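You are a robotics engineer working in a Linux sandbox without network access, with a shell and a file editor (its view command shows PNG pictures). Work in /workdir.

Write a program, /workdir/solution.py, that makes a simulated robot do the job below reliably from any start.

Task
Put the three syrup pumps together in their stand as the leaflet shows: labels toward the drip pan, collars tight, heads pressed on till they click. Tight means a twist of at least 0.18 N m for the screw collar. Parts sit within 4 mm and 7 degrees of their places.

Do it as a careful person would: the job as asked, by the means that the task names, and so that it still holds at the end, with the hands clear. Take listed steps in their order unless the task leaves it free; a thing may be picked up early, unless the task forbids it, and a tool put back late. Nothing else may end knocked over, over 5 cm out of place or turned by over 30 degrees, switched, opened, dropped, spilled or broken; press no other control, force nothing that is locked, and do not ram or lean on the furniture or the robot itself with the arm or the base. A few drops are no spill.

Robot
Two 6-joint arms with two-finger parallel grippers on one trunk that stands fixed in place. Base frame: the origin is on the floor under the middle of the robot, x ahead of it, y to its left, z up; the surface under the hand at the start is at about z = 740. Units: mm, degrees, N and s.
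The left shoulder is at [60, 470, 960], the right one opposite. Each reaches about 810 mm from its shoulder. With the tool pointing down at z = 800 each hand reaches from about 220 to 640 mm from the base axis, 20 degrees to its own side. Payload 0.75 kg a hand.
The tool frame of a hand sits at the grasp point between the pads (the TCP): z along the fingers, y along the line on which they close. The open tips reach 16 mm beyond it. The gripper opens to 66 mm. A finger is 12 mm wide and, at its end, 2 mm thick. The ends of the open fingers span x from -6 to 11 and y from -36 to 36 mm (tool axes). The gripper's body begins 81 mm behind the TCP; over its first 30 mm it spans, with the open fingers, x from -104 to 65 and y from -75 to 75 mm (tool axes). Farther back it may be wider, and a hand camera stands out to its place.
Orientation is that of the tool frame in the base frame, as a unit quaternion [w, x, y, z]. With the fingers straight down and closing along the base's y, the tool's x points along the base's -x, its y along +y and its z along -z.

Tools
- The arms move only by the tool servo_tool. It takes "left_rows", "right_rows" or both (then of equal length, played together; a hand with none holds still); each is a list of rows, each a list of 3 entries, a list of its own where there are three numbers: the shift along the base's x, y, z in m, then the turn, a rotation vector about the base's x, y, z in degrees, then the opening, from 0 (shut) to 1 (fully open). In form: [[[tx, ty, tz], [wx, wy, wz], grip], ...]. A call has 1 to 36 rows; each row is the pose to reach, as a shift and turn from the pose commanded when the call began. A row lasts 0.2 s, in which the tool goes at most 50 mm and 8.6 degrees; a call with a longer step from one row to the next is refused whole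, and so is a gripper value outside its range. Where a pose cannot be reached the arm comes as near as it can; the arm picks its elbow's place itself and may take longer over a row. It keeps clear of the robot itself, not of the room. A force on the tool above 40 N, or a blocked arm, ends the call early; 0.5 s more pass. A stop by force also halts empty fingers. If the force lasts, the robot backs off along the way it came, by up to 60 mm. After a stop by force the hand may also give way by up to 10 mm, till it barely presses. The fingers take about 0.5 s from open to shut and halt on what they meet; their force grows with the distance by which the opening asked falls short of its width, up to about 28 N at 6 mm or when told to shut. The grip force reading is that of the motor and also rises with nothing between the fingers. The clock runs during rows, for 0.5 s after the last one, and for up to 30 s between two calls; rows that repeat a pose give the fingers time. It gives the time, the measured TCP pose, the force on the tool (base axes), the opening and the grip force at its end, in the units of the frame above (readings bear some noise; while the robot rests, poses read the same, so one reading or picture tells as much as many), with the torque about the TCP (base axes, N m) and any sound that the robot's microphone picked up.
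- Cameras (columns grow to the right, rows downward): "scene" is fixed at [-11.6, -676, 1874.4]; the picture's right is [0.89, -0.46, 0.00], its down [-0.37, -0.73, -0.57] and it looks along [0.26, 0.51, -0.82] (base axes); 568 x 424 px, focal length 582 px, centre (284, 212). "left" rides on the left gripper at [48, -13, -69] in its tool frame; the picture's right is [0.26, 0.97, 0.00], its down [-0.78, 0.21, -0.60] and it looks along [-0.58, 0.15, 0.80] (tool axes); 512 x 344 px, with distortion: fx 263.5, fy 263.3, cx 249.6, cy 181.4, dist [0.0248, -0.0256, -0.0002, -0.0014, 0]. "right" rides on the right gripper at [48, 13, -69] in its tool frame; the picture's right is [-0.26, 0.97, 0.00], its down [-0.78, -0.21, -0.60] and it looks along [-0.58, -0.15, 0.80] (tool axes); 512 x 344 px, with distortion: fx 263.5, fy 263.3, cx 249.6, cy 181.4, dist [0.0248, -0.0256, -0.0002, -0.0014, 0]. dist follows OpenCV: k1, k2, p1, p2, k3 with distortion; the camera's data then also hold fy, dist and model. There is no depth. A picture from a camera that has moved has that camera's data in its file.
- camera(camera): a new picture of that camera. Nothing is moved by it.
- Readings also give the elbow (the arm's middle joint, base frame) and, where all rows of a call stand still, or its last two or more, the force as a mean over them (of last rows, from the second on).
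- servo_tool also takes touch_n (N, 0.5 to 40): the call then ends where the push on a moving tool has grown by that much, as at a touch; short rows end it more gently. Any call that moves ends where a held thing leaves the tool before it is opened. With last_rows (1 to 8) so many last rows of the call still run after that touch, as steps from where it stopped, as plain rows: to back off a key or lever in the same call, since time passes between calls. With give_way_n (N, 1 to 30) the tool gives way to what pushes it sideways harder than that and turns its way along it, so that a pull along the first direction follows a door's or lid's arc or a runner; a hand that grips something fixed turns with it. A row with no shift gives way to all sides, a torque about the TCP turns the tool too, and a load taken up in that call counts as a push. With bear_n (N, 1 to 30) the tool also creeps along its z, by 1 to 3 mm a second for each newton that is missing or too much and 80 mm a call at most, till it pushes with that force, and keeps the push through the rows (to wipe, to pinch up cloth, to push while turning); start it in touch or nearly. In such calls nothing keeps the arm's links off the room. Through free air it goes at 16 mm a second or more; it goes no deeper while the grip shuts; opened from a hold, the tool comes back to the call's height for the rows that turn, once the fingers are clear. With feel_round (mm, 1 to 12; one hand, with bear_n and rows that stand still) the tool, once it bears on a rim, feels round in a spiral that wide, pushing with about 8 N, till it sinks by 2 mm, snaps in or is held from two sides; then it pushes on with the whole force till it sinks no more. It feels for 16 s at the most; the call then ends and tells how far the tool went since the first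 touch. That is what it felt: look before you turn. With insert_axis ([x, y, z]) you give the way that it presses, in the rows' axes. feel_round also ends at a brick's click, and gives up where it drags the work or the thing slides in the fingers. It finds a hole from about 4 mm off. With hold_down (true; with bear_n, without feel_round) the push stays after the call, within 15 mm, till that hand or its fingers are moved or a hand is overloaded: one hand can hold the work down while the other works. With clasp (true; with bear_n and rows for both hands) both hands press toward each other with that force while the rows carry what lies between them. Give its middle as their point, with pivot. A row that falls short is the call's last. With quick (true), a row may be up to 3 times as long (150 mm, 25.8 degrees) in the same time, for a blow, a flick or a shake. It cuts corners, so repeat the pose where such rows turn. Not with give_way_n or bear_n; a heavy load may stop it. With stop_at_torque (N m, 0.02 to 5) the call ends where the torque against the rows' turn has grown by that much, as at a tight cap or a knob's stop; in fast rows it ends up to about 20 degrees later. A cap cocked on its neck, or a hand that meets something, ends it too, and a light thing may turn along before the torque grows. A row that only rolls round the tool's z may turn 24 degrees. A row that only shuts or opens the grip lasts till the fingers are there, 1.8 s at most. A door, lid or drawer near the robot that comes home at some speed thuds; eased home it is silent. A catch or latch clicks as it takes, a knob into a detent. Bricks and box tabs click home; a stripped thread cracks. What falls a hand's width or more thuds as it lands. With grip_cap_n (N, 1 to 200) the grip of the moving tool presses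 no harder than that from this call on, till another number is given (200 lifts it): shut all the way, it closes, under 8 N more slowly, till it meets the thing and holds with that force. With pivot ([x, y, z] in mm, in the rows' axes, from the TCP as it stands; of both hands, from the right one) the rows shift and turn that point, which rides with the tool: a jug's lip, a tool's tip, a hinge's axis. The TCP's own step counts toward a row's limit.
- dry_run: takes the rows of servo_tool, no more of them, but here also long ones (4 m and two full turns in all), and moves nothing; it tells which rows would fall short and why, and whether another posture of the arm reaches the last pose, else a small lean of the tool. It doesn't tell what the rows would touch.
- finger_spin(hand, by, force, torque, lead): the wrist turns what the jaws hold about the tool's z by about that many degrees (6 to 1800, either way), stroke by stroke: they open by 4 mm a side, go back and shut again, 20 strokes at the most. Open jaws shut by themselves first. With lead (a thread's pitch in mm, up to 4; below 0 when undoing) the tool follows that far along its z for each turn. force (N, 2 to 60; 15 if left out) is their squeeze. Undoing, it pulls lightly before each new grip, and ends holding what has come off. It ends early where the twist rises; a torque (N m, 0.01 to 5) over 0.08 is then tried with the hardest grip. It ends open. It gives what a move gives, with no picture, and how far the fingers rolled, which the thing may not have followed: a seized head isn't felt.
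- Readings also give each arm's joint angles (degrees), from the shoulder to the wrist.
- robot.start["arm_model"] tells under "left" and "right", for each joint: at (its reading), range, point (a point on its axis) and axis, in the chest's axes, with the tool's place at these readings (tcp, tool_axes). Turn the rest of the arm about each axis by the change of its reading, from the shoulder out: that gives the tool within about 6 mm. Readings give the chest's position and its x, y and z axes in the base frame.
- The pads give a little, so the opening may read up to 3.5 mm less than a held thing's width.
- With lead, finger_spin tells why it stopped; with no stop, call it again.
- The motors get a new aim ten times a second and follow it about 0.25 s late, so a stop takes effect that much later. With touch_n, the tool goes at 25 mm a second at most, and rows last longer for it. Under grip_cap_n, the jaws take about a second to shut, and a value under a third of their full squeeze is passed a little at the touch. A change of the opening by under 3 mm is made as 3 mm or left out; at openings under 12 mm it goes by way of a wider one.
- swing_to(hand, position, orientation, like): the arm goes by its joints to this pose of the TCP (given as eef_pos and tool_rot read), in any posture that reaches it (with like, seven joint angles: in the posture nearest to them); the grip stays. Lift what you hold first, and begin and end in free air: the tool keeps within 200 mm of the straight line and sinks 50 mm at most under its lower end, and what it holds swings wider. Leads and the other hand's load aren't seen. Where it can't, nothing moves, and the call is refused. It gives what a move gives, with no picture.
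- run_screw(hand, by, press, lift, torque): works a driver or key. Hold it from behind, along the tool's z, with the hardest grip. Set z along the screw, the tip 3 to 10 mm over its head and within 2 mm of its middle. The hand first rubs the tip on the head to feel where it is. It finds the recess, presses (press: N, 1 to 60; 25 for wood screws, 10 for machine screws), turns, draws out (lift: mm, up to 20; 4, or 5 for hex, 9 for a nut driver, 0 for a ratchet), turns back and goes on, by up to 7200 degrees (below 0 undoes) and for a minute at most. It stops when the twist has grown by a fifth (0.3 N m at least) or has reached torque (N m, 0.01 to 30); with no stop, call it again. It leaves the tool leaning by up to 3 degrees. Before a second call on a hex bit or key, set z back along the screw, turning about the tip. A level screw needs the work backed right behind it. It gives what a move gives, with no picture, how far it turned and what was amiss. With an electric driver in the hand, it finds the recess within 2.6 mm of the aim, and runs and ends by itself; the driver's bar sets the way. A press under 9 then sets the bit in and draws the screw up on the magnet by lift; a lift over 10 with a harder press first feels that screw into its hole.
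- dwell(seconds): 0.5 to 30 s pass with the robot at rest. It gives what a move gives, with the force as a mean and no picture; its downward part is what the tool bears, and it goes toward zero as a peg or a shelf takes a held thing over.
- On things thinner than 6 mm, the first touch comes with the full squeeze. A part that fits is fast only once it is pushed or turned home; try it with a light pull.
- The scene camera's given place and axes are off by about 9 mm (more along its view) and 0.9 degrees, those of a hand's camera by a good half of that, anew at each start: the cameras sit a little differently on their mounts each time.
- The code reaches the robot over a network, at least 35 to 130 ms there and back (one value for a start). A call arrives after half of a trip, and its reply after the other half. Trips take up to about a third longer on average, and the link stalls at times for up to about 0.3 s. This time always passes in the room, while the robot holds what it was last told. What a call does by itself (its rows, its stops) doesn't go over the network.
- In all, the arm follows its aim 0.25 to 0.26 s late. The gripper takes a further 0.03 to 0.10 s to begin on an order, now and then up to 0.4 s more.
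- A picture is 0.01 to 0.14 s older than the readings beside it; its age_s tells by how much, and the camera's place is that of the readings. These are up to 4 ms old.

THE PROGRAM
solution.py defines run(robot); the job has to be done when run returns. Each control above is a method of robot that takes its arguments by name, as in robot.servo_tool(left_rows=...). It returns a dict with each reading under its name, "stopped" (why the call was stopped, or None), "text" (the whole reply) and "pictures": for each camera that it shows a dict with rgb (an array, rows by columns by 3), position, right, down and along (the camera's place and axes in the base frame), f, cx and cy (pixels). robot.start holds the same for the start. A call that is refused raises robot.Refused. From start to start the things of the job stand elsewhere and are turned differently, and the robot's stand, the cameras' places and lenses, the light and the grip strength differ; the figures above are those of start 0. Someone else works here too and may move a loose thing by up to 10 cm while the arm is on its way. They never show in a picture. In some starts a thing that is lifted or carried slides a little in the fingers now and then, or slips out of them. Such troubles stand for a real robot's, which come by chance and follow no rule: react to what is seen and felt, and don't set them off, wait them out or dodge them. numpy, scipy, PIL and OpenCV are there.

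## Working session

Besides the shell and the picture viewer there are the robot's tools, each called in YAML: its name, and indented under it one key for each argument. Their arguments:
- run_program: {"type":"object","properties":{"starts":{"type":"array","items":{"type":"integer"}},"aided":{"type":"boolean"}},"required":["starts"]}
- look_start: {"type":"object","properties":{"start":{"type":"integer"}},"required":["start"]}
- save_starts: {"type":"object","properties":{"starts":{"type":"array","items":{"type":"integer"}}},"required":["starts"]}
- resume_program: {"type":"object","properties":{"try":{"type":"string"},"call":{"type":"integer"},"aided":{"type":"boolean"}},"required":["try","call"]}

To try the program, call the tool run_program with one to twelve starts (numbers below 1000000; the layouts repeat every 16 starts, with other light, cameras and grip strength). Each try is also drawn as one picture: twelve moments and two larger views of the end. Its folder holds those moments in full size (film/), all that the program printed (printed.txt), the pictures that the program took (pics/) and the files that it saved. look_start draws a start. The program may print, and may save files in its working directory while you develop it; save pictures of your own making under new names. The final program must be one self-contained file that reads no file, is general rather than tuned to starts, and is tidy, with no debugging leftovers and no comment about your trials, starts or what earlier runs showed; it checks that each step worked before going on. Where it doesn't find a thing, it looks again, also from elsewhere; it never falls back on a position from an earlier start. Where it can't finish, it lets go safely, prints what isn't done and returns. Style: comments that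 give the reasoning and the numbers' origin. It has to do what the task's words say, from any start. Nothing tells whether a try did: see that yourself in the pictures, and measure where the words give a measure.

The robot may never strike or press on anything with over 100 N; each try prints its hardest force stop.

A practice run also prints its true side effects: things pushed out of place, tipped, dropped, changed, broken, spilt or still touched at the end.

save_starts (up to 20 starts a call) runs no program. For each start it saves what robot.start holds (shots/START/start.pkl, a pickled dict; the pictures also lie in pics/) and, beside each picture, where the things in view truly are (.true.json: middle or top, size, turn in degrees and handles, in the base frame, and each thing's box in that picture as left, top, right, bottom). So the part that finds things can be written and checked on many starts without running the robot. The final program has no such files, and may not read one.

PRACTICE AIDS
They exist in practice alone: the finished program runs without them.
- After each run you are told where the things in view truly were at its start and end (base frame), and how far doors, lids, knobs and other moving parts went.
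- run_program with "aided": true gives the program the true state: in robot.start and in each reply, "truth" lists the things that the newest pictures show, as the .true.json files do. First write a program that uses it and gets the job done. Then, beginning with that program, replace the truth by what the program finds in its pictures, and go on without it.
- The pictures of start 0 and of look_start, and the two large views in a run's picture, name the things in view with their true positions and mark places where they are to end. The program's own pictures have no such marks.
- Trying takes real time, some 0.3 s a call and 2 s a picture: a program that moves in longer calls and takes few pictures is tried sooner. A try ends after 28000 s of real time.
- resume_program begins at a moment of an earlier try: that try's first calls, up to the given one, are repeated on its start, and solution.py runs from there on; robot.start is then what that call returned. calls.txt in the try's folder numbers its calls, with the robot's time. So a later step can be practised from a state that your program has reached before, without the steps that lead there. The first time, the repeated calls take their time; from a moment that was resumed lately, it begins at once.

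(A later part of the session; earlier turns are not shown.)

```bash
cd /workdir/dev/src; cat 72_look.py 74_handle.py
```

```text
# --------------------------------------------------------------------------------------
# Looking
# --------------------------------------------------------------------------------------
FIELD = (200, -500), (740, 680)     # corners of the part of the table that the hands can reach


class Observer(Mover):
    def snap(self, arm):
        picture = self.robot.camera(camera=arm.side)['pictures'][arm.side]
        view = View(picture, arm.side, arm.links.inverse(camera_pose(picture) @ inv(arm.body.nominal)), arm.width)
        view.mask(arm.body.mount)
        return view

    def look(self, arm, thing):
        """Take a picture, correct everything by it, and tell whether it shows a thing where it should be."""
        fit = self.world.see(self.snap(arm)).get(thing)
        return fit is not None and fit.good

    def vantage(self, arm, points, distance, earlier=(), along=None, floor=0.):
        """A pose from which the camera sees some points clear of the fingers: its cost, it, the line of sight.

        The line of sight is to differ from the earlier ones, and to run along a given one if there is one.
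        """
        yaw, tilt, roll = lattice(AROUND, [-25, -12, 0, 15, 30, 42], [-15, 0, 15]).T
        poses = spin(2, yaw) @ spin(1, 180 - tilt) @ spin(0, roll)
        eyes = poses @ arm.body.mount
        sights = eyes[:, :3, :3] @ unit(np.array([0, -.22, 1]))     # 12 degrees off the middle, away from the fingers
        places = points.mean(0) - sights * distance
        poses[:, :3, 3] = places - eyes[:, :3, 3]
        cost = .5 * effort(arm.body, poses) + norm(arm.body.solve(poses) - arm.body.q) / 200
        cost += arm.parked + 5 * bool(arm.held)
        cost += sum(3 * np.exp(-(norm(sights - before) / .45) ** 2) for before in earlier)
        cost += 0 if along is None else 8 * norm(sights - along) ** 2
        cost[poses[:, 2, 3] < floor] = np.inf
        obstacles, best = self.obstacles(), (np.inf, None, None)
        screens = [(shape, pose) for shape, pose in obstacles if shape.distance(app(inv(pose), points)).max() > 3]
        for i in np.argsort(cost):
            if cost[i] >= best[0]:
                break
            if room(poses[i, None], self.balls(arm), obstacles)[0] > 22:
                hidden = np.any([shape.hides(app(inv(pose), places[i]), app(inv(pose), points))
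                                 for shape, pose in screens] + [np.zeros(len(points))], axis=0)
                best = min(best, (cost[i] + 6 * hidden.mean(), poses[i], sights[i]), key=lambda option: option[0])
        return best

    def face(self, points, distance, earlier, arms=None, **wishes):
        """Bring the handiest camera to a vantage; gives its arm, or None if there is no vantage."""
        options = [(*self.vantage(arm, points, distance, earlier[-3:], **wishes), arm) for arm in arms or self.arms]
        _, pose, sight, arm = min(options, key=lambda option: option[0])
        if pose is None:
            return None
        earlier.append(sight)
        try:
            self.travel(arm, pose, wishes.get('floor', 0))
        except Trouble as trouble:
            if any(other.held for other in self.arms):
                raise
            print('on the way to a picture:', trouble)
            return None
        return arm

    def inspect(self, thing, distance=150):
        """Whether close pictures from different sides show a thing about where it should be."""
        points = app(thing.pose, thing.shape.skin[::len(thing.shape.skin) // 30 + 1])
        points, earlier, views = points[points[:, 2] >= np.median(points[:, 2]) - 1], [], []
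        # It may have been moved, so the fingertips stay 20 mm higher than it and all that it carries.
        floor = max(app(part.pose, part.shape.skin)[:, 2].max() for part in self.world.load_of(thing)) + TIP + 20
        # The camera rides 70 mm behind the tool and looks down at a slope of about 0.8.
        distance = max(distance + thing.shape.reach / 2, (floor + 70 - points[:, 2].mean()) / .8)
        for _ in range(3):
            arm = self.face(points, distance, earlier, floor=floor) or self.face(points, distance + 100, earlier, floor=floor)
            if arm:
                views.append(self.snap(arm))
                self.world.see(views[-1], [other for other in self.world.known() if other not in self.world.load_of(thing)])
            if len(views) > 1 and self.world.measure(thing, views):
                return True
        return len(views) > 1 and not thing.base and self.recognise(thing, views)

    def recognise(self, thing, views):
        """Search close pictures for a loose thing that lies otherwise than it was thought to."""
        centre, reach = thing.middle[:2], thing.shape.reach + 70
        self.world.lose(thing)
        search = Search(self.world, views, centre - reach, centre + reach)
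        for grade, pose in search.find(thing, (TABLE, BOARD)):
            if grade > .85 and search.possible(thing, pose):
                self.accept(thing, pose, search)
                break
        return not thing.lost

    def accept(self, thing, pose, search):
        self.world.move(thing, pose)
        self.world.adopt(thing, [self.world.fit(view, thing.shape, pose, [2, 2, 2, .5, .5, 1], thing, believed=False)
                                 for view, _ in search.nearest(thing.shape, pose)])

    def tour(self, targets, arms=None):
        """Pictures of these places from high above, where nothing unknown can be in the way."""
        views, earlier = [], []
        for x, y in targets:
            for inward in (0, .1, .2):
                target = np.array([[x + (300 - x) * inward, y * (1 - inward), BOARD + 20]])
                arm = self.face(target, 280, earlier, arms, floor=HIGH, along=-UP * .4)
                if arm:
                    views.append(self.snap(arm))
                    break
        return views

    def overview(self, shift):
        """Both arms go over their halves in two rows, and both look at the middle."""
        return [view for arm, ys in zip(self.arms, ((10, 70, 220, 370, 520), (90, 30, -110, -240, -370)))
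                for view in self.tour([(x + shift[0], y + shift[1]) for i, y in enumerate(ys)
                                       for x in (360, 560)[::(-1) ** i]], [arm])]

    def calibrate(self, views):
        """Find the stand in a single view; its many crisp edges then tell both arms' errors."""
        world, stand = self.world, self.stand
        for view in views[::3]:
            world.see_fingers(view)
        for view in views:
            view.mask(world.bodies[view.side].mount)
        for view in views:
            for pose in Search(world, [view], *FIELD).guesses('stand', np.eye(4), [BOARD])[:2]:
                fit = world.fit(view, stand.shape, pose, [5, 5, 0, 0, 0, 3])
                if fit.grade > .93 and fit.seen == 1:
                    world.put(stand, pose, [20, 20, .2, .05, .05, 8])
                    stand.firm = True
                    for other in sorted(views, key=lambda other: other is not view):
                        world.see(other)
                    return True
        return False

    def survey(self):
        """Find everything, the large things first, and go over the table again for what is missing."""
        world, board, views = self.world, self.board, []
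        for shift in ((0, 0), (40, -60), (-40, 60)):
            views += self.overview(shift)
            if self.stand.lost and not self.calibrate(views):
                continue
            if board.lost:
                pose = Search(world, views, *FIELD).guesses('board', np.eye(4), [BOARD])[0]
                world.put(board, upright(*pose[:2, 3], BOARD, wrap(yaw_of(pose), 180)), [4, 6, .2, .05, .05, 1])
                for view in views:
                    world.see(view, [board])
                points = app(board.pose, lattice(np.linspace(-130, 130, 8), np.linspace(-380, 380, 20), [0]))
                for side in world.bodies:
                    shots = [(view, world.camera(view)) for view in views if view.side == side]
                    world.wood[side] = np.median(np.vstack([view.colours(camera, points[view.shows(camera, points)])
                                                            for view, camera in shots
                                                            if view.shows(camera, points).any()]), 0)
            for kinds in (('rack', 'pan', 'grate', 'bottle'), ('collar', 'head')):
                self.discover([t for t in world.things if t.lost and t.kind in kinds], views, FIELD, (TABLE, BOARD))
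            if not any(thing.lost for thing in world.things):
                break
        return not board.lost

    def discover(self, things, views, patch, heights):
        """Search some views for lost things; what is not beyond doubt has to bear a close look."""
        world, search = self.world, Search(self.world, views, *patch)
        for thing in things:
            options = (match for match in search.find(thing, heights) if search.possible(thing, match[1]))
            for grade, pose in itertools.islice(options, 3):
                if grade > .9:
                    self.accept(thing, pose, search)
                elif grade > .6:
                    world.move(thing, pose)
                    if not self.inspect(thing):
                        world.lose(thing)
                if not thing.lost:
                    break

    def seek(self, thing):
        """Find a thing again: round where it last was, since it is moved by 10 cm at most, then everywhere."""
        self.world.lose(thing)
        centre, heights = thing.middle[:2], (TABLE, BOARD, BOARD + 10, BOARD + 23)      # or on the stand or the grate
        for turn in (0, 30):
            around = centre + spin(2, np.arange(0, 360, 60) + turn)[:, :2, 0] * (70 + 2 * turn)
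            reach = 150 + thing.shape.reach + 2 * turn
            self.discover([thing], self.tour(np.clip(around, *FIELD)), (centre - reach, centre + reach), heights)
            if not thing.lost:
                return
        self.discover([thing], self.overview((0, 0)), FIELD, heights)
        thing.searches += thing.lost

    def find_label(self, bottle):
        """Look at one face after another till the label's is clear, and make that the bottle's front."""
        tried, earlier = np.zeros(4), []
        for _ in range(5):
            if np.diff(np.sort(bottle.faces))[-1] > 3.2:
                break
            options = []
            for face in range(4):
                T = bottle.pose @ spin(2, 90 * face)
                points = app(T, lattice([-16, 0, 16], [-29], [31, 42, 55]))
                along = unit(T[:3, 1] - UP * .9)
                cost = min(self.vantage(arm, points, 190, along=along)[0] for arm in self.arms)
                options.append((cost + 6 * tried[face] - np.clip(bottle.faces[face], -6, 1) * 1.5, face, points, along))
            _, face, points, along = min(options, key=lambda option: option[0])
            tried[face] += 1
            arm = self.face(points, 190, earlier, along=along)
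            if arm:
                self.look(arm, bottle)
        front = bottle.faces.argmax()
        bottle.pose, bottle.faces = bottle.pose @ spin(2, 90 * front), np.roll(bottle.faces, -front)


# --------------------------------------------------------------------------------------
# Picking and placing
# --------------------------------------------------------------------------------------
HOVER = 45.     # the hand comes down on a thing from this high
DETOUR = 5.     # what it costs to put a thing down on the way, against the efforts of the arms
# Where to try next when a part misses its opening, in units of its play there.
PECKS = np.array([(0, 0), (0, 0), (1.1, 0), (-1.1, 0), (0, 1.1), (0, -1.1), (1.7, 1.7), (-1.7, -1.7), (1.7, -1.7), (-1.7, 1.7)])
# Heights are in mm above the seat. For each part: the height at which it is clear of its base; its play;
# and its gates, each with the heights aimed at in turn and the ones that show it is through.
FITTINGS = {
    'bottle': (26, .9, {26: [(18, 21), (10, 13), (-3, 3.5)]}),      # the pocket's rim
    'pan': (6, 1., {}),                                             # see `corner`
    'grate': (16, 2.2, {16: [(8, 12), (-3, 3.5)]}),                 # the pan's rim
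    'pump': (76, 1.2, {76: [(64, 70)], 13: [(3, 8), (-3, 4)]}),     # its tube, then its body enter the neck
    'collar': (39, .9, {8: [(-3, 3.2)]}),                           # over the stem, then onto the neck
    'head': (10.4, .7, {10.4: [(1.5, 8.8)]}),                       # onto the stem, down to the catch at 5
}


class Handler(Observer):
    def usable(self, arm, holds, openings, pose, rise, thing, extra=()):
        """The cost of each hold with a thing at a pose, the hand coming down to it from `rise` above."""
        tools = pose @ holds
        cost = effort(arm.body, tools) + .5 * strain(arm.body, raised(tools, rise))
        cost[tilt_of(tools) < 120] = np.inf
        if thing.kind == 'head' and pose[2, 3] > BOARD + NECK:      # a hand that leans much presses it askew
            cost += (np.maximum(150 - tilt_of(tools), 0) / 5) ** 2
        obstacles = self.obstacles(self.world.load_of(thing) if thing.kind == 'rack' else [thing]) + list(extra)
        q = arm.body.solve(tools)
        forearms = shifted(spin(2, q[:, 0]) @ spin(1, q[:, 1] + q[:, 2]), (tools @ [0, 0, -arm.links.lengths[2], 1])[:, :3])
        for opening in np.unique(openings):
            some = np.isfinite(cost) & (openings == opening)
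            if some.any():
                gaps = np.min([room(raised(tools[some], h), hand_balls(opening), obstacles, 15) for h in (0, 20, 40)] +
                              [room(forearms[some], FOREARM, obstacles, 15)], 0)
                cost[some] += np.where(gaps > .5, np.exp(-gaps / 3) * 3, np.inf)
        return cost

    def usable_as_held(self, arm, pose, rise):
        return self.usable(arm, inv(arm.held.pose)[None], np.array([arm.width + 14]), pose, rise, arm.held)[0]

    def costs(self, thing, pose, rise=HOVER, extra=()):
        grips = GRIPS[thing.kind]
        return np.array([self.usable(arm, grips.holds, grips.openings, pose, rise, thing, extra) for arm in self.arms])

    def free_poses(self, thing, rests, keep_off=()):
        """Poses on free parts of the board, for each rest and turn: one near the thing, one that both arms reach."""
        shape, poses = thing.shape, []
        spots = app(self.board.pose, lattice(np.linspace(-120, 120, 9), np.linspace(-360, 360, 25), [0]))
        obstacles = self.obstacles([thing, self.board]) + list(keep_off)
        reaches = np.array([norm((spots - arm.links.shoulder)[:, :2]) for arm in self.arms])
        near = norm(spots - app(self.world.where(thing), shape.middle)) + 2 * np.maximum(reaches.min(0) - 520, 0)
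        outside = shape.skin[::len(shape.skin) // 40 + 1]
        for rest, turn in itertools.product(rests, AROUND[::2]):
            T = spin(2, turn) @ rest
            there = shifted(np.repeat(T[None], len(spots), 0), spots - app(T, shape.middle) * [1, 1, 0])
            corners = np.einsum('nij,bj->nbi', inv(self.board.pose) @ there, np.c_[outside, np.ones(len(outside))])
            gaps = room(raised(there, 5), as_balls(outside), obstacles, 35, table=False)
            free = (gaps > 16) & (np.abs(corners[..., :2]) < [146, 396]).all((1, 2))
            crowding = np.where(free, 4 * (35 - gaps), np.inf)
            poses += [there[i] for i in {np.argmin(crowding + near), np.argmin(crowding + 2 * reaches.max(0))} if free[i]]
        return poses

    def lift_for(self, thing):
        return max(HOVER, FITTINGS[thing.kind][0] + 10) if thing.base else HOVER

    def plan(self, thing, goals, rise):
        """The next move toward one of some poses: cost, arm, grip, and a goal's index or a pose on the way.

        Where no one grip serves at both ends, the thing is put down once or twice and taken anew.
        """
        extra = GRIPS[thing.kind].costs
        taking = self.costs(thing, thing.squared, self.lift_for(thing)) + extra + thing.shunned
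        ends = np.where(extra < FETCH, 1.5 * np.array([self.costs(thing, goal, rise) for goal in goals]), np.inf)
        targets = list(range(len(goals)))
        if (taking + ends).min() > 2 * DETOUR and np.isfinite(taking).any() and np.isfinite(ends).any():
            lying = raised(thing.pose, -app(thing.pose, thing.shape.skin)[:, 2].min())
            rests = [rest for rest in RESTS[thing.kind] if tilt_of(rest) < tilt_of(lying) - 45] or RESTS[thing.kind][:1]
            if 45 < tilt_of(lying) < 135:
                rests = rests + [lying] + RIGHTING * (thing.kind == 'head')
            stops = self.free_poses(thing, rests)
            there, onward = np.array([self.costs(thing, stop) for stop in stops]), ends.min(0)
            after = np.array([cost if come_to_rest(stop) is stop else self.costs(thing, come_to_rest(stop))
                              for stop, cost in zip(stops, there)])
            for _ in range(2 * len(stops[:1])):
                via = there + DETOUR + (after + extra + onward).min((1, 2), keepdims=True)
                onward = np.minimum(onward, via.min(0))
            ends, targets = np.concatenate([ends, via]) if stops else ends, targets + stops
        total = taking + ends
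        i, side, grip = np.unravel_index(total.argmin(), total.shape)
        return total.min(), self.arms[side], grip, targets[i]

    def reach_for(self, arm, thing, hold, opening, within=1.2):
        """Bring the open fingers round a thing, looking at it twice on the way down; tells whether they got there."""
        wide = room(raised(thing.squared @ hold, HOVER)[None], hand_balls(OPEN), self.obstacles())[0] > 8
        arm.opening = OPEN if wide else opening
        self.travel(arm, raised(thing.squared @ hold, HOVER))
        self.world.loosen(thing, .35 * thing.leeway)
        seen = self.look(arm, thing)
        if not seen and not thing.base:
            raise Trouble(f'the {thing.name} is not where it was')
        arm.opening = opening
        arm.glide(raised(thing.squared @ hold, 22))
        if not self.look(arm, thing) and not seen:
            raise Trouble(f'the {thing.name} is not where it was')
        arm.glide(raised(thing.squared @ hold, 6))
        arm.settle(thing.squared @ hold, within)
        arm.relax()
        # A fingertip that stands on the board's edge leaves the hand a little high, which does no harm.
        miss = gap(arm.pose(), thing.squared @ hold)
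        return norm(miss[:2]) < 3.5 and -4 < miss[2] < 6

    def take(self, arm, thing, grip):
        grips = GRIPS[thing.kind]
        hold = grips.holds[grip]
        there = self.reach_for(arm, thing, hold, grips.openings[grip])
        if there:
            arm.set_fingers(0)
        # The pads give, so the opening reads a little less than the width.
        if not there or not -min(4, .6 * grips.widths[grip]) < arm.width - grips.widths[grip] < 4:
            thing.shunned = thing.shunned + 4 * grips.likeness(grip)
            raise Trouble(f'the fingers did not close on the {thing.name}')
        in_hand = inv(arm.pose()) @ thing.squared
        in_hand[1, 3] -= app(in_hand, app(hold, PAD))[1]      # the fingers have centred it
        self.world.put(thing, in_hand, [.7, .4, .7, 1, 1, 1], arm.side)
        arm.held, arm.grasp, thing.handled = thing, arm.width, True

    def pick_up(self, arm, thing, grip):
        lift = self.lift_for(thing) - 15 * (not thing.base)
        self.take(arm, thing, grip)
        arm.glide(raised(arm.pose(), lift), 8)
        self.watch_load(arm)

    def watch_load(self, arm):
        """See how the held thing lies in the fingers; it may have slid or swung."""
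        thing = arm.held
        if arm.empty:
            raise Trouble(f'the {thing.name} has slipped out')
        self.world.loosen(thing, [.25, .03, .3, .1, .2 + .7 * thing.bumped, .3])
        return self.world.see(self.snap(arm))

    def let_go(self, arm, base=None, seat=None):
        """Open the fingers without a jolt and draw them away upward."""
        thing = arm.held
        if seat is None:
            self.world.put(thing, self.world.where(thing), 2 * PLAY, hand=arm.body)
        else:
            self.world.put(thing, base.pose @ seat, 2 * PLAY, base=base)
        arm.held = None
        arm.relax()
        arm.set_fingers(arm.width + 14)
        if thing.kind == 'head' and tilt_of(arm.pose()) < 150:
            arm.glide(arm.pose() @ frame(-20 * UP))     # a finger may be under the spout
        arm.glide(raised(arm.pose(), HOVER), 8)
        arm.opening = OPEN

    def tool_for(self, arm, pose):
        """Where the tool has to be for the held thing to have a pose."""
        tool = pose @ inv(arm.held.pose)
        q = arm.body.solve(tool)
        if norm(gap(arm.body.tool(q), tool)) > 2 or (np.abs(q - arm.links.range.mean(1)) > np.ptp(arm.links.range, axis=1) / 2).any():
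            raise Trouble(f'the {arm.held.name} cannot be brought there as it is held')
        return tool

    def put_down(self, arm, pose):
        thing = arm.held
        self.travel(arm, self.tool_for(arm, raised(pose, 25)))
        self.watch_load(arm)
        arm.glide(self.tool_for(arm, raised(pose, 5)))
        arm.glide(self.tool_for(arm, raised(pose, -3)), 2., learn=False)
        self.let_go(arm)
        thing.pose = come_to_rest(thing.pose)
        if not self.inspect(thing):
            self.seek(thing)

    def put_aside(self, arm):
        """Put the held thing down anywhere that its hold allows, if need be just as it hangs."""
        thing, there = arm.held, self.world.where(arm.held)
        for rests in (RESTS[thing.kind], [raised(there, -app(there, thing.shape.skin)[:, 2].min())]):
            poses = self.free_poses(thing, rests)
            costs = [self.usable_as_held(arm, pose, HOVER) + tilt_of(pose) / 20 for pose in poses]
            if np.isfinite(costs).any():
                return self.put_down(arm, poses[np.argmin(costs)])
        raise Trouble(f'there is no place to put the {thing.name}')

    def insert(self, arm, base, seat):
        """Lower the held thing through its gates to a seat on a base.

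        The arm is too soft to feel a touch, but a part that is in line sinks past a gate, and one that
        is not stays on top. That one is lifted, looked at, and tried a little to one side.
        """
        thing, world = arm.held, self.world
        clear, play, gates = FITTINGS[thing.kind]

        def tool(height, aside=(0, 0)):
            return self.tool_for(arm, base.pose @ seat @ frame((*aside, height)))

        def sinks(aim, aside):
            arm.glide(tool(aim, aside), 3.5, learn=False)
            return self.height(thing, base, seat)

        self.travel(arm, tool(clear + 20))
        world.loosen(self.stand, [.7, .7, 0, 0, 0, .3])
        fits = self.watch_load(arm)
        if thing.kind == 'head' and not (base in fits and fits[base].count > 30):
            # Seen from above, the head hides the stem, so the hand steps back to show it.
            self.travel(arm, shifted(tool(clear + 35), -35 * unit(arm.pose()[:3, 0] * [1, 1, 0])))
            self.watch_load(arm)
            self.travel(arm, tool(clear + 20))
        if self.stand.misses:
            raise Trouble('the stand is not where it was')
        if thing.kind == 'pan':
            return self.corner(arm, base.pose @ seat)
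        # A square part has to clear its opening at all four corners.
        corners = lattice([-1, 1], [-1, 1], [0]) * thing.shape.high * (thing.kind in ('bottle', 'grate'))
        for gate, stages in gates.items():
            for i, aside in enumerate(PECKS * play):
                if i or gate == max(gates):
                    # A collar may have stuck higher up than its gate, on the tip of the stem.
                    top = np.clip(self.height(thing, base, seat), gate, clear) if i else gate
                    arm.glide(tool(top + 8))
                    self.watch_load(arm)
                    if thing.misses > 1:
                        raise Trouble(f'the {thing.name} has shifted in the fingers')
                    arm.settle(tool(top + 3, aside), min(play, 1.2), app(thing.pose, corners + UP * (max(gates) - gate)))
                if all(sinks(aim, aside) < through for aim, through in stages):
                    break
                thing.bumped = True
            else:
                raise Trouble(f'the {thing.name} does not go in')

    def corner(self, arm, goal):
        """The pan hinges in the pinch and its ends are out of sight, so it cannot be lined up to a millimetre.

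        One corner is dipped well inside the frame and drawn into the frame's corner; then the rest drops in.
        """
        x, y, _ = app(inv(arm.held.pose), PAD)
        side = np.array([np.sign(x + 5), np.sign(y), 1])
        corner = side * SHAPES['pan'].high * [1, 1, 0]
        # The other two sides then lie about as high as the frame.
        dipped = frame(corner, rot([-5 * side[1], 1.2 * side[0], 0])) @ frame(-corner)

        def tool(place, lean):
            return self.tool_for(arm, goal @ frame(side * place) @ lean)

        arm.glide(tool((-6, -5, 15), dipped))
        arm.settle(tool((-6, -5, 9), dipped), 1.5)
        for place in ((-6, -5, -2), (-6, 4, -2)):
            arm.glide(tool(place, dipped), 2.5, learn=False)
        # Friction holds the soft arm back, so it is aimed ever farther till the pan has come to the frame's end.
        for beyond in (5, 9, 13):
            arm.glide(tool((beyond, 3, -2), dipped), 2.5, learn=False)
            if side[0] * (inv(goal) @ self.world.where(arm.held))[0, 3] > -1:
                break
        for place in ((beyond - 1, 3, -3), (0, 0, -2)):
            arm.glide(tool(place, np.eye(4)), 1.5, learn=False)

    def height(self, thing, base, seat):
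        return (inv(base.pose @ seat) @ self.world.where(thing))[2, 3]
```

```bash
cd /workdir/dev/src; cat 76_stand.py 80_job.py
```

```text
# --------------------------------------------------------------------------------------
# Bringing the stand within reach
# --------------------------------------------------------------------------------------
def plate_gaps(poses, points):
    """Seen from above, the least distance from the stand's plate at each pose to some points."""
    local = np.einsum('nbi,nij->nbj', points[None] - poses[:, None, :3, 3], poses[:, :3, :3])
    over = np.abs(local[..., :2]) - SHAPES['stand'].high[:2]
    return (norm(np.maximum(over, 0)) + np.minimum(over.max(-1), 0)).min(1)


def slid(pose, moves):
    """The pose shifted by x and y and turned about its own z, for each of some moves (x, y, turn)."""
    return shifted(pose @ spin(2, moves[:, 2]), moves * [1, 1, 0])


class StandMover(Handler):
    """A collar can only be turned by an upright hand, which reaches some 560 mm from its shoulder.

    The stand is loose, so it is slid over the board till every pocket is that near to one of the arms.
    """

    slides = 0                  # how often it has been slid
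    rack_shift = np.zeros(3)    # how far the rack has been moved out of the way

    def best_slide(self):
        """The cheapest move of the stand, which may be none, and the things that are in its way."""
        stand = self.stand
        moves = lattice(np.arange(-180, 181, 15), np.arange(-240, 241, 15), np.arange(-90, 91, 15)).astype(float)
        poses = slid(stand.pose, moves)
        cost = (norm(moves[:, :2]) + 2 * np.abs(moves[:, 2])) / 120 + (1.5 + 2 * self.slides) * moves.any(1)
        # It has to stand firm, with its middle well on the board and the bottles' weight hardly past the edge.
        corners = np.c_[lattice([-120, 120], [-70, 70], [0]), np.ones(4)]
        pockets = np.c_[POCKETS, np.zeros(3), np.ones(3)]
        on_board = inv(self.board.pose) @ poses
        cost += np.maximum(np.abs(on_board[:, 0] @ corners.T).max(1) - 150, 0) / 40
        cost[moves.any(1) & ((np.abs(on_board[:, 0, 3]) > 105) | (np.abs(on_board[:, 0] @ pockets.T).max(1) > 160))] = np.inf
        reach = np.array([norm(np.swapaxes(poses[:, :2] @ pockets.T, 1, 2) - arm.links.shoulder[:2]) for arm in self.arms])
        cost += np.where(reach.min(0) < np.where(moves.any(1), 562, 574)[:, None], (np.maximum(reach.min(0) - 525, 0) / 25) ** 2, np.inf).sum(1)
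        # Bottles come from one side and the small parts from the other, so a leaning hand of either is to reach.
        cost += .5 * np.minimum((np.maximum(reach - 600, 0) / 50) ** 2, DETOUR).sum((0, 2))
        some = np.argsort(cost)[:700]
        moves, poses, cost = moves[some], poses[some], cost[some]
        # Pan and heads are held one way only, so it matters which way the hand has to lean.
        for kind, places in (('pan', [(*PAN_PLACE, FLOOR)]), ('head', [(x, y, FLOOR + HEAD_ON) for x, y in POCKETS])):
            holds = GRIPS[kind].holds[GRIPS[kind].costs < 2]
            lying = np.mean([thing.middle for thing in self.world.all(kind)], 0)
            nearest = min(self.arms, key=lambda arm: norm(arm.links.shoulder - lying))
            for place in places:
                tools = frame(place) @ holds[tilt_of(holds) > 130]
                tools = tools[room(tools, hand_balls(20), self.filled(np.eye(4))[::3], table=False) > 3]
                cost += np.min([.6 * effort(arm.body, poses[:, None] @ tools).min(1) +
                                DETOUR * (arm is not nearest) * (1.5 if kind == 'pan' else .6) for arm in self.arms], 0)
        in_way = {}
        for thing in self.world.in_place():
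            if thing.kind not in ('stand', 'board') and not thing.base:
                points = app(thing.pose, thing.shape.skin[::len(thing.shape.skin) // 50 + 1])
                gaps = np.array([plate_gaps(slid(stand.pose, moves * share), points) for share in (0, .2, .4, .6, .8, 1)])
                in_way[thing] = gaps.min(0) < np.minimum(12, gaps[0] - 1)
                crowding = np.clip(1 - gaps[-1] / (70 if thing.kind == 'rack' else 35), 0, 1)
                cost += np.where(in_way[thing], np.inf if thing.kind == 'rack' else 3, 1.5 * crowding)
        best = cost.argmin()
        return moves[best] * np.isfinite(cost[best]), [thing for thing in in_way if in_way[thing][best]]

    def filled(self, pose):
        """What will stand in the pockets in the end, as obstacles."""
        parts = (('bottle', 0), ('collar', COLLAR_TIGHT), ('head', HEAD_ON))
        return [(SHAPES[kind], pose @ frame((x, y, FLOOR + z))) for x, y in POCKETS for kind, z in parts]

    def hemmed_in(self):
        """The loose parts that the hands could hardly get at any more once the stand is filled."""
        def cost(thing, extra=()):
            return (self.costs(thing, thing.pose, extra=extra) + GRIPS[thing.kind].costs).min()
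        parts = [thing for thing in self.world.in_place() if thing.kind in FITTINGS and not thing.base]
        return [thing for thing in parts if cost(thing, self.filled(self.stand.pose)) > cost(thing) + 3.5]

    def clear_away(self, thing, move=np.zeros(3), keep_off=()):
        way = slid(self.stand.pose, np.outer(np.linspace(0, 1, 6), move))
        places = self.free_poses(thing, RESTS[thing.kind][:1], [(self.stand.shape, pose) for pose in way] + list(keep_off))
        places = [place for place in places if self.costs(thing, place, extra=self.filled(way[-1])).min() < 2.5]
        cost, arm, grip, target = self.plan(thing, places, HOVER) if places else [np.inf] * 4
        if not np.isfinite(cost):
            raise Trouble(f'the {thing.name} cannot be cleared away')
        self.pick_up(arm, thing, grip)
        self.put_down(arm, places[target] if np.ndim(target) == 0 else target)

    def unblock(self, thing, goals, rise):
        """Move the neighbour that keeps the hands away from a thing or from its seat."""
        world = self.world

        def cost_with(other, by):
            poses = {part: part.pose for part in world.load_of(other)}
            for part in poses:
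                part.pose = shifted(part.pose, by)
            cost = self.costs(thing, thing.squared, self.lift_for(thing)).min()
            cost += min(self.costs(thing, goal, rise).min() for goal in goals)
            for part in poses:
                part.pose = poses[part]
            return cost

        others = [t for t in world.in_place() if not t.base and t.kind not in ('stand', 'board') and t is not thing]
        others = [t for t in others if np.isfinite(cost_with(t, UP * 1e3))]
        if not others or np.isfinite(cost_with(others[0], np.zeros(3))):
            raise Trouble(f'the {thing.name} is out of reach')
        other = min(others, key=lambda t: t.kind == 'rack')
        if other.kind != 'rack':
            return self.clear_away(other, keep_off=[(BERTH, frame(pose[:3, 3])) for pose in (thing.pose, goals[0])])
        # The rack is none of the job's parts, so it has to stay within 5 cm of its place.
        moves = spin(2, yaw_of(other.pose) + AROUND[::2])[:, :3, 0] * 40 - self.rack_shift
        obstacles = self.obstacles(world.load_of(other) + [self.board])
        gaps = room(np.array([shifted(other.pose, move) for move in moves]), as_balls(other.shape.skin), obstacles, table=False)
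        costs = [cost_with(other, move) + abs(move @ other.pose[:3, 1]) / 20 for move in moves] + np.where(gaps > 4, 0, np.inf)
        if not np.isfinite(costs).any():
            raise Trouble(f'the rack is in the way of the {thing.name}')
        self.rack_shift = self.rack_shift + self.slide(other, moves[costs.argmin()])

    def slide(self, thing, move):
        """Pinch the stand or the rack and slide it as much of the way as that hold allows; gives that part."""
        world, grips, shares = self.world, GRIPS[thing.kind], np.linspace(0, 1, 9)
        way = slid(thing.pose, np.outer(shares, move))
        costs = np.array([self.costs(thing, pose) for pose in way])
        rolls = np.stack([arm.body.solve(way[:, None] @ grips.holds)[..., 5] for arm in self.arms], 1)
        costs[1:][np.abs(np.diff(rolls, axis=0)) > 90] = np.inf
        costs = (np.maximum.accumulate(costs) + grips.costs + 8 * (1 - shares[:, None, None]))[1:]
        if not np.isfinite(costs).any():
            raise Trouble(f'the {thing.name} is out of reach')
        last, side, grip = np.unravel_index(costs.argmin(), costs.shape)
        arm, move, start = self.arms[side], move * shares[last + 1], thing.pose
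        load = {part: inv(start) @ part.pose for part in world.load_of(thing)[1:]}
        self.take(arm, thing, grip)
        try:
            rows = int(max(norm(move[:2]) / 5, abs(move[2]) / 2)) + 2
            way = slid(start, np.outer(np.r_[0, np.linspace(0, 1, rows), 1], move))
            # The stand weighs about 13 N. Bearing half of that keeps within the payload and halves the friction.
            arm.follow(arm.body.solve(way @ inv(thing.pose)), force=-6.5 * (thing is self.stand))
        finally:
            self.let_go(arm)
            thing.pose, thing.firm = upright(*thing.pose[:2, 3], start[2, 3], yaw_of(thing.pose)), True
            for part, seat in load.items():
                world.put(part, thing.pose @ seat, PLAY, base=part.base)
        if not self.inspect(thing):
            self.seek(thing)
        return move


# --------------------------------------------------------------------------------------
# The job
# --------------------------------------------------------------------------------------
# The task asks for 0.18 N m; the rest is for the reading's noise. The pads slip from about 0.35 on.
TIGHT = .25
# A part counts as seated inside the task's 4 mm and 7 degrees: sideways, up, tilt, turn. The hand sets
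# a spout to 2 degrees, while a picture may take one of its edges for the other and be 5 degrees off.
SITTING = np.array([3., 2.3, 3.5, 5.5])
# The pan's and the grate's offsets add up, so each gets only half of the 4 mm.
CENTRED = 2.


class Job(StandMover):
    slack = 1.      # a factor on the limits for a seated part

    def persist(self, step, needed, tries=8):
        """Repeat a step till it says that it is done; after a mishap, find out first where things are."""
        for _ in range(tries):
            try:
                self.regain(needed())
                if needed() and all(thing.lost and thing.searches > 1 for thing in needed()):
                    return False
                if step():
                    return True
            except Trouble as trouble:
                print('trying again:', trouble)
                touched = [self.stand] * any(norm(arm.pose()[:3, 3] - self.stand.middle) < 220 for arm in self.arms)
                self.withdraw()
                for thing in needed() + touched:
                    thing.misses += 2 * (not thing.holder and (not thing.base or thing.base.kind == 'rack'))
        return False

    def withdraw(self):
        """Get the hands out of whatever they were doing."""
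        for arm in self.arms:
            try:
                if arm.held and (arm.empty or 'left the tool' in str(arm.reply['stopped'])):
                    self.world.lose(arm.held)
                    arm.held = None
                if not arm.held:
                    arm.set_fingers(arm.width + 14)
                if not arm.parked:
                    arm.follow(np.linspace(arm.body.q, self.lifted(arm, arm.pose(), HOVER), 8)[1:])
                    arm.opening = arm.opening if arm.held else OPEN
            except Trouble as trouble:
                print('while withdrawing:', trouble)

    def regain(self, needed):
        """Look after the loose things that pictures have missed, and seek the lost ones that are needed."""
        needed = needed + [thing.base for thing in needed] + [self.stand]
        for thing in self.world.things:
            loose = thing.kind != 'board' and not (thing.holder or thing.fast) and (not thing.base or thing in needed)
            moved = loose and not thing.lost and thing.misses >= 2 and not self.inspect(thing)
            if moved:
                print(f'the {thing.name} has been moved')
            # A search that was in vain is repeated only when no like thing is left.
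            urgent = not thing.searches or all(other.lost for other in needed if other and other.kind == thing.kind)
            if moved or (thing.lost and thing in needed and urgent):
                self.seek(thing)
        if self.stand.lost:
            raise Trouble('the stand is nowhere to be seen')

    def place_stand(self):
        move, in_way = self.best_slide()
        if move.any() and not in_way:
            self.slide(self.stand, move)
            self.slides += 1
            return False
        in_way = in_way or self.hemmed_in()
        if in_way:
            self.clear_away(in_way[0], move)
        return not in_way

    def misfit(self, thing, base, seat):
        """How far a thing is from a seat: sideways, up, tilt and turn."""
        there = inv(base.pose @ seat) @ thing.pose
        return np.array([norm(there[:2, 3]), abs(there[2, 3]), tilt_of(there), abs(yaw_of(there)) * (not thing.shape.round)])

    def tie(self, thing, base, seat):
        """From now on the thing's place is told from its base's."""
        thing.base = base
        if thing.shape.round:
            seat = frame(seat[:3, 3])
            thing.pose = thing.pose @ spin(2, -yaw_of(inv(base.pose) @ thing.pose))
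        play = {'grate': (3, 3, .3, .3, .3, 2), 'head': (.4, .4, .5, .5, .5, 5)}.get(thing.kind, PLAY)
        self.world.pin(thing, base.pose @ seat, play)
        base.fast |= thing.kind == 'pump'

    def fit(self, name, base, seats, slack=1.):
        """Put a thing of this name on one of some seats on a base, unless one is there; tells whether that worked."""
        failures = []

        def candidates():
            things = self.world.all(name)
            return ([thing for thing in things if thing.holder or thing.base is base] or
                    [thing for thing in things if thing not in self.world.load_of(self.stand)])

        def step():
            things = [thing for thing in candidates() if not thing.lost]
            if not things:
                raise Trouble(f'the {name} is nowhere to be seen')
            # After a failure with one of some like things, another gets its turn.
            thing = min(things, key=lambda t: norm(t.middle - base.middle) + 500 * failures.count(t))
            if thing.fast and name != 'head':
                return True
            if thing.kind == 'bottle' and not thing.holder:
                self.find_label(thing)
            if not thing.holder:
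                seat = min(seats, key=lambda seat: self.misfit(thing, base, seat)[3])
                aside, up, tilt, turn = self.misfit(thing, base, seat) / (SITTING * max(slack, self.slack))
                inside = thing.fast or (aside < 1.7 and up < 1 and tilt < 1)
                centred = thing.fast or aside < (CENTRED / SITTING[0] if name in ('pan', 'grate') else 1)
                if inside and centred and turn < 1:
                    self.tie(thing, base, seat)
                    return True
                if inside and name in ('grate', 'head'):
                    return self.adjust(thing, base, seat)
            try:
                self.bring(thing, base, seats, failures.count(thing))
            except Trouble:
                failures.append(thing)
                raise
            return False

        return self.persist(step, candidates, 14)

    def bring(self, thing, base, seats, failures):
        """One move toward a seat: all the way, or to a place from which the thing can be taken better."""
        goals, rise = [base.pose @ seat for seat in seats], FITTINGS[thing.kind][0] + 20
        if thing.holder:
            arm = next(arm for arm in self.arms if arm.held is thing)
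            costs = [self.usable_as_held(arm, goal, rise) for goal in goals]
            # A fresh grip helps most, but a pump that is laid down is hard to take up again.
            worth_a_try = failures % 4 if thing.kind == 'pump' else not thing.bumped and failures % 2
            if not np.isfinite(costs).any() or thing.misses or not worth_a_try:
                return self.put_aside(arm)
            target = np.argmin(costs)
        else:
            cost, arm, grip, target = self.plan(thing, goals, rise)
            if not np.isfinite(cost):
                if failures % 3 == 1:
                    return self.unblock(thing, goals, rise)
                if failures % 3 == 2 and not thing.base:    # its pose may have been mistaken
                    self.seek(thing)
                raise Trouble(f'the {thing.name} seems out of reach')
            self.pick_up(arm, thing, grip)
            if np.ndim(target):
                return self.put_down(arm, target)
        self.insert(arm, base, seats[target])
        if thing.kind == 'head':
            self.press(arm, base, seats[target])
        self.let_go(arm, base, seats[target])
        self.world.loosen(base, [.5, .5, 0, 0, 0, .5])
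        if not (self.inspect(thing) or self.inspect(thing, 220) or thing.fast):
            self.seek(thing)

    def press(self, arm, pump, seat):
        """Push the head down ever harder till it is heard to click, which takes about 13 N."""
        head = arm.held
        q = arm.body.solve(raised(arm.pose(), -self.height(head, pump, seat)))
        try:
            for force in range(8, 33, 4):
                arm.follow([q] * 3, force=[force - 4, force - 2, force])
                if 'heard' in arm.reply['text']:
                    break
        except Trouble as trouble:
            print('while pressing:', trouble)
        head.fast, head.bumped = 'heard' in arm.reply['text'], True
        # One that stays at its seat's height may have clicked unheard, and must not be pulled at.
        if not head.fast and abs(self.height(head, pump, seat)) > 2:
            raise Trouble('the head does not click')

    def adjust(self, thing, base, seat):
        """Shift the grate in the pan, or turn a head on its stem, without lifting it."""
        costs = self.costs(thing, thing.pose) + self.costs(thing, base.pose @ seat) + GRIPS[thing.kind].costs
        costs[:, GRIPS[thing.kind].costs >= FETCH] = np.inf
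        if not np.isfinite(costs).any():
            raise Trouble(f'the {thing.name} is out of reach')
        side, grip = np.unravel_index(costs.argmin(), costs.shape)
        arm = self.arms[side]
        self.take(arm, thing, grip)
        try:
            there = self.world.where(thing)
            move = inv(there) @ base.pose @ seat
            there = there @ upright(*move[:2, 3] * (thing.kind == 'grate'), 0, yaw_of(move))
            for _ in range(2):
                arm.glide(self.tool_for(arm, there), 1., learn=False)
        finally:
            left = inv(base.pose @ seat) @ self.world.where(thing)
            self.let_go(arm, base, seat @ upright(*left[:2, 3] * (thing.kind == 'grate'), 0, yaw_of(left)))
        self.inspect(thing)
        return False

    def screw_on(self, bottle):
        """Put a collar on a bottle and tighten it; one that does not take the thread is put on anew."""
        # The thread catches as soon as the collar lies on it, and lifting it then would lift the bottle.
        # So it is first tried as it lies, even if it looks a little off.
        for slack in (2, 1, 1):
            collar = self.on(bottle, 'collar')
            if collar and collar.fast:
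                return True
            begun = collar and (inv(bottle.pose) @ collar.pose)[2, 3] < COLLAR_LOOSE - SITTING[1]
            if begun or self.fit('collar', bottle, [upright(0, 0, COLLAR_LOOSE, turn) for turn in AROUND[::2]], slack):
                if self.persist(lambda: self.tighten(self.on(bottle, 'collar'), bottle), list, 2):
                    return True
        return False

    def tighten(self, collar, bottle):
        """Turn the collar by the last joint alone, stroke by stroke; it takes about two turns."""
        # The pads reach down to the foot of the loose collar, so they still have it when it has sunk.
        hold = inv(collar.pose) @ bottle.pose @ frame(UP * (COLLAR_LOOSE + 15)) @ spin(1, 180)
        arm = min(self.arms, key=lambda arm: norm((arm.links.shoulder - collar.middle)[:2]))
        hold = hold @ spin(2, -160 - arm.body.solve(collar.pose @ hold)[5])
        if not np.isfinite(strain(arm.body, collar.pose @ hold)):
            raise Trouble('the collar is out of reach')
        if not self.reach_for(arm, collar, hold, 50, .8):
            raise Trouble('the fingers do not get round the collar')
        friction, tight = np.mean([self.turn(arm, by) for by in (6, 3)]), False
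        for _ in range(6):
            arm.set_fingers(0)
            tight = self.stroke(arm, friction)
            arm.set_fingers(50)
            if tight:
                break
            arm.roll(-160 - arm.aim[5], 16)
        arm.glide(raised(arm.pose(), HOVER), 8)
        arm.opening = OPEN
        self.world.put(collar, bottle.pose @ frame(UP * (COLLAR_TIGHT + 1)), [.7, .7, 3, 1, 1, .01], base=bottle)
        self.world.loosen(bottle, [.7, .7, 0, 0, 0, .8])
        self.world.loosen(self.stand, [1, 1, 0, 0, 0, 1])
        seen = self.inspect(collar) or self.inspect(collar, 220)
        # A cocked collar jams too, so it must also be seen to have come all the way down.
        if tight and seen and (inv(bottle.pose) @ collar.pose)[2, 3] < COLLAR_TIGHT + SITTING[1]:
            self.tie(collar, bottle, frame(UP * COLLAR_TIGHT))
            collar.fast = self.on(bottle, 'pump').fast = True
        return collar.fast

    def turn(self, arm, by, **options):
        """Roll the wrist on, and give its torque after that."""
        if arm.opening == 0 and abs(arm.width - 35) > 3:
            raise Trouble('the fingers have not got the collar')
        arm.roll(by, 3, **options)
        return arm.twist()

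    def stroke(self, arm, friction):
        """One stroke of the wrist: briskly while the collar runs free, then by degrees till it is tight."""
        while arm.aim[5] < 146:
            twist = self.turn(arm, min(105, 148 - arm.aim[5]), stop_at_torque=.12) - friction
            if twist > .07 or 'torque grew' in arm.reply['text']:
                twists = [0.]
                while len(twists) < 5 or twists[-1] > .07:
                    twists.append(self.turn(arm, 1.5) - friction)
                    # One reading is uncertain by 0.03 N m, so it takes a high one or two in a row.
                    if twists[-1] > TIGHT + .06 or np.mean(twists[-2:]) > TIGHT:
                        print('twist', np.round(friction, 2), np.round(twists, 2))
                        return True
                    if len(twists) == 15:   # the pads slip
                        print('twist', np.round(friction, 2), np.round(twists, 2))
                        return np.mean(twists[-6:]) > .2
        return False

    def press_on(self, pump):
        """Click a head onto a pump, with its spout over the pan."""
        return self.fit('head', pump, [upright(0, 0, HEAD_ON - NECK + FLANGE, yaw_of(inv(pump.pose) @ self.stand.pose))])

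    def on(self, base, kind):
        return next((thing for thing in self.world.all(kind) if thing.base is base), None)

    def steps(self):
        """The leaflet's steps once the stand is in place, each with its name."""
        world, stand = self.world, self.stand
        pockets = {world.all(name)[0]: frame((x, y, FLOOR)) for name, (x, y) in zip(SYRUPS, POCKETS)}
        # The farthest pocket first, so that the hand never has to lean over a finished one.
        bottles = sorted(pockets, key=lambda bottle: (stand.pose @ pockets[bottle])[1, 3])
        steps = [(f'{b.name} bottle', lambda b=b: self.fit(b.name, stand, [pockets[b]])) for b in bottles]
        steps += [('pan', lambda: self.fit('pan', stand, [upright(*PAN_PLACE, FLOOR, turn) for turn in (0, 180)])),
                  ('grate', lambda: self.fit('grate', world.all('pan')[0], [upright(0, 0, PAN_FLOOR, turn) for turn in (0, 180)]))]
        hanging = [upright(0, 0, NECK - FLANGE, turn) for turn in AROUND[::2]]
        steps += [(f'{b.name} pump', lambda b=b: self.fit('pump', b, hanging)) for b in bottles[::-1]]
        steps += [(f'{b.name} collar', lambda b=b: self.screw_on(b)) for b in bottles[::-1]]
        steps += [(f'{b.name} head', lambda b=b: self.press_on(self.on(b, 'pump'))) for b in bottles[::-1]]
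        return steps

    def assemble(self):
        """Do the job; gives what is left undone."""
        if not self.survey():
            return ['everything, since the stand is nowhere to be seen']
        self.persist(self.place_stand, list, 12)
        steps = self.steps()
        undone = self.work_through(steps)
        if undone:
            return undone
        # A second round only puts right what the last pictures clearly show to have been disturbed.
        self.persist(self.review, list, 2)
        self.slack = 1.3
        return self.work_through(steps)

    def work_through(self, steps):
        return [name for name, _ in itertools.dropwhile(lambda step: step[1](), steps)]

    def review(self):
        points, earlier = app(self.stand.pose, [(x, y, 70) for x, y in POCKETS + [PAN_PLACE]]), []
        for _ in range(3):
            arm = self.face(points, 240, earlier, along=unit(self.stand.pose[:3, 1] - 2 * UP) / 2)
            if arm:
                self.look(arm, self.stand)
        return True

    def finish(self):
        """Leave nothing in the hands, and the hands clear of everything."""
        for arm in self.arms:
            for _ in range(3):
                try:
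                    if arm.held:
                        self.put_aside(arm)
                    self.park(arm)
                    break
                except Trouble as trouble:
                    print('while finishing:', trouble)
                    self.withdraw()


def run(robot):
    job = Job(robot)
    try:
        undone = job.assemble()
    finally:
        job.finish()
    print('not done: ' + ', '.join(undone) if undone else 'done')
```

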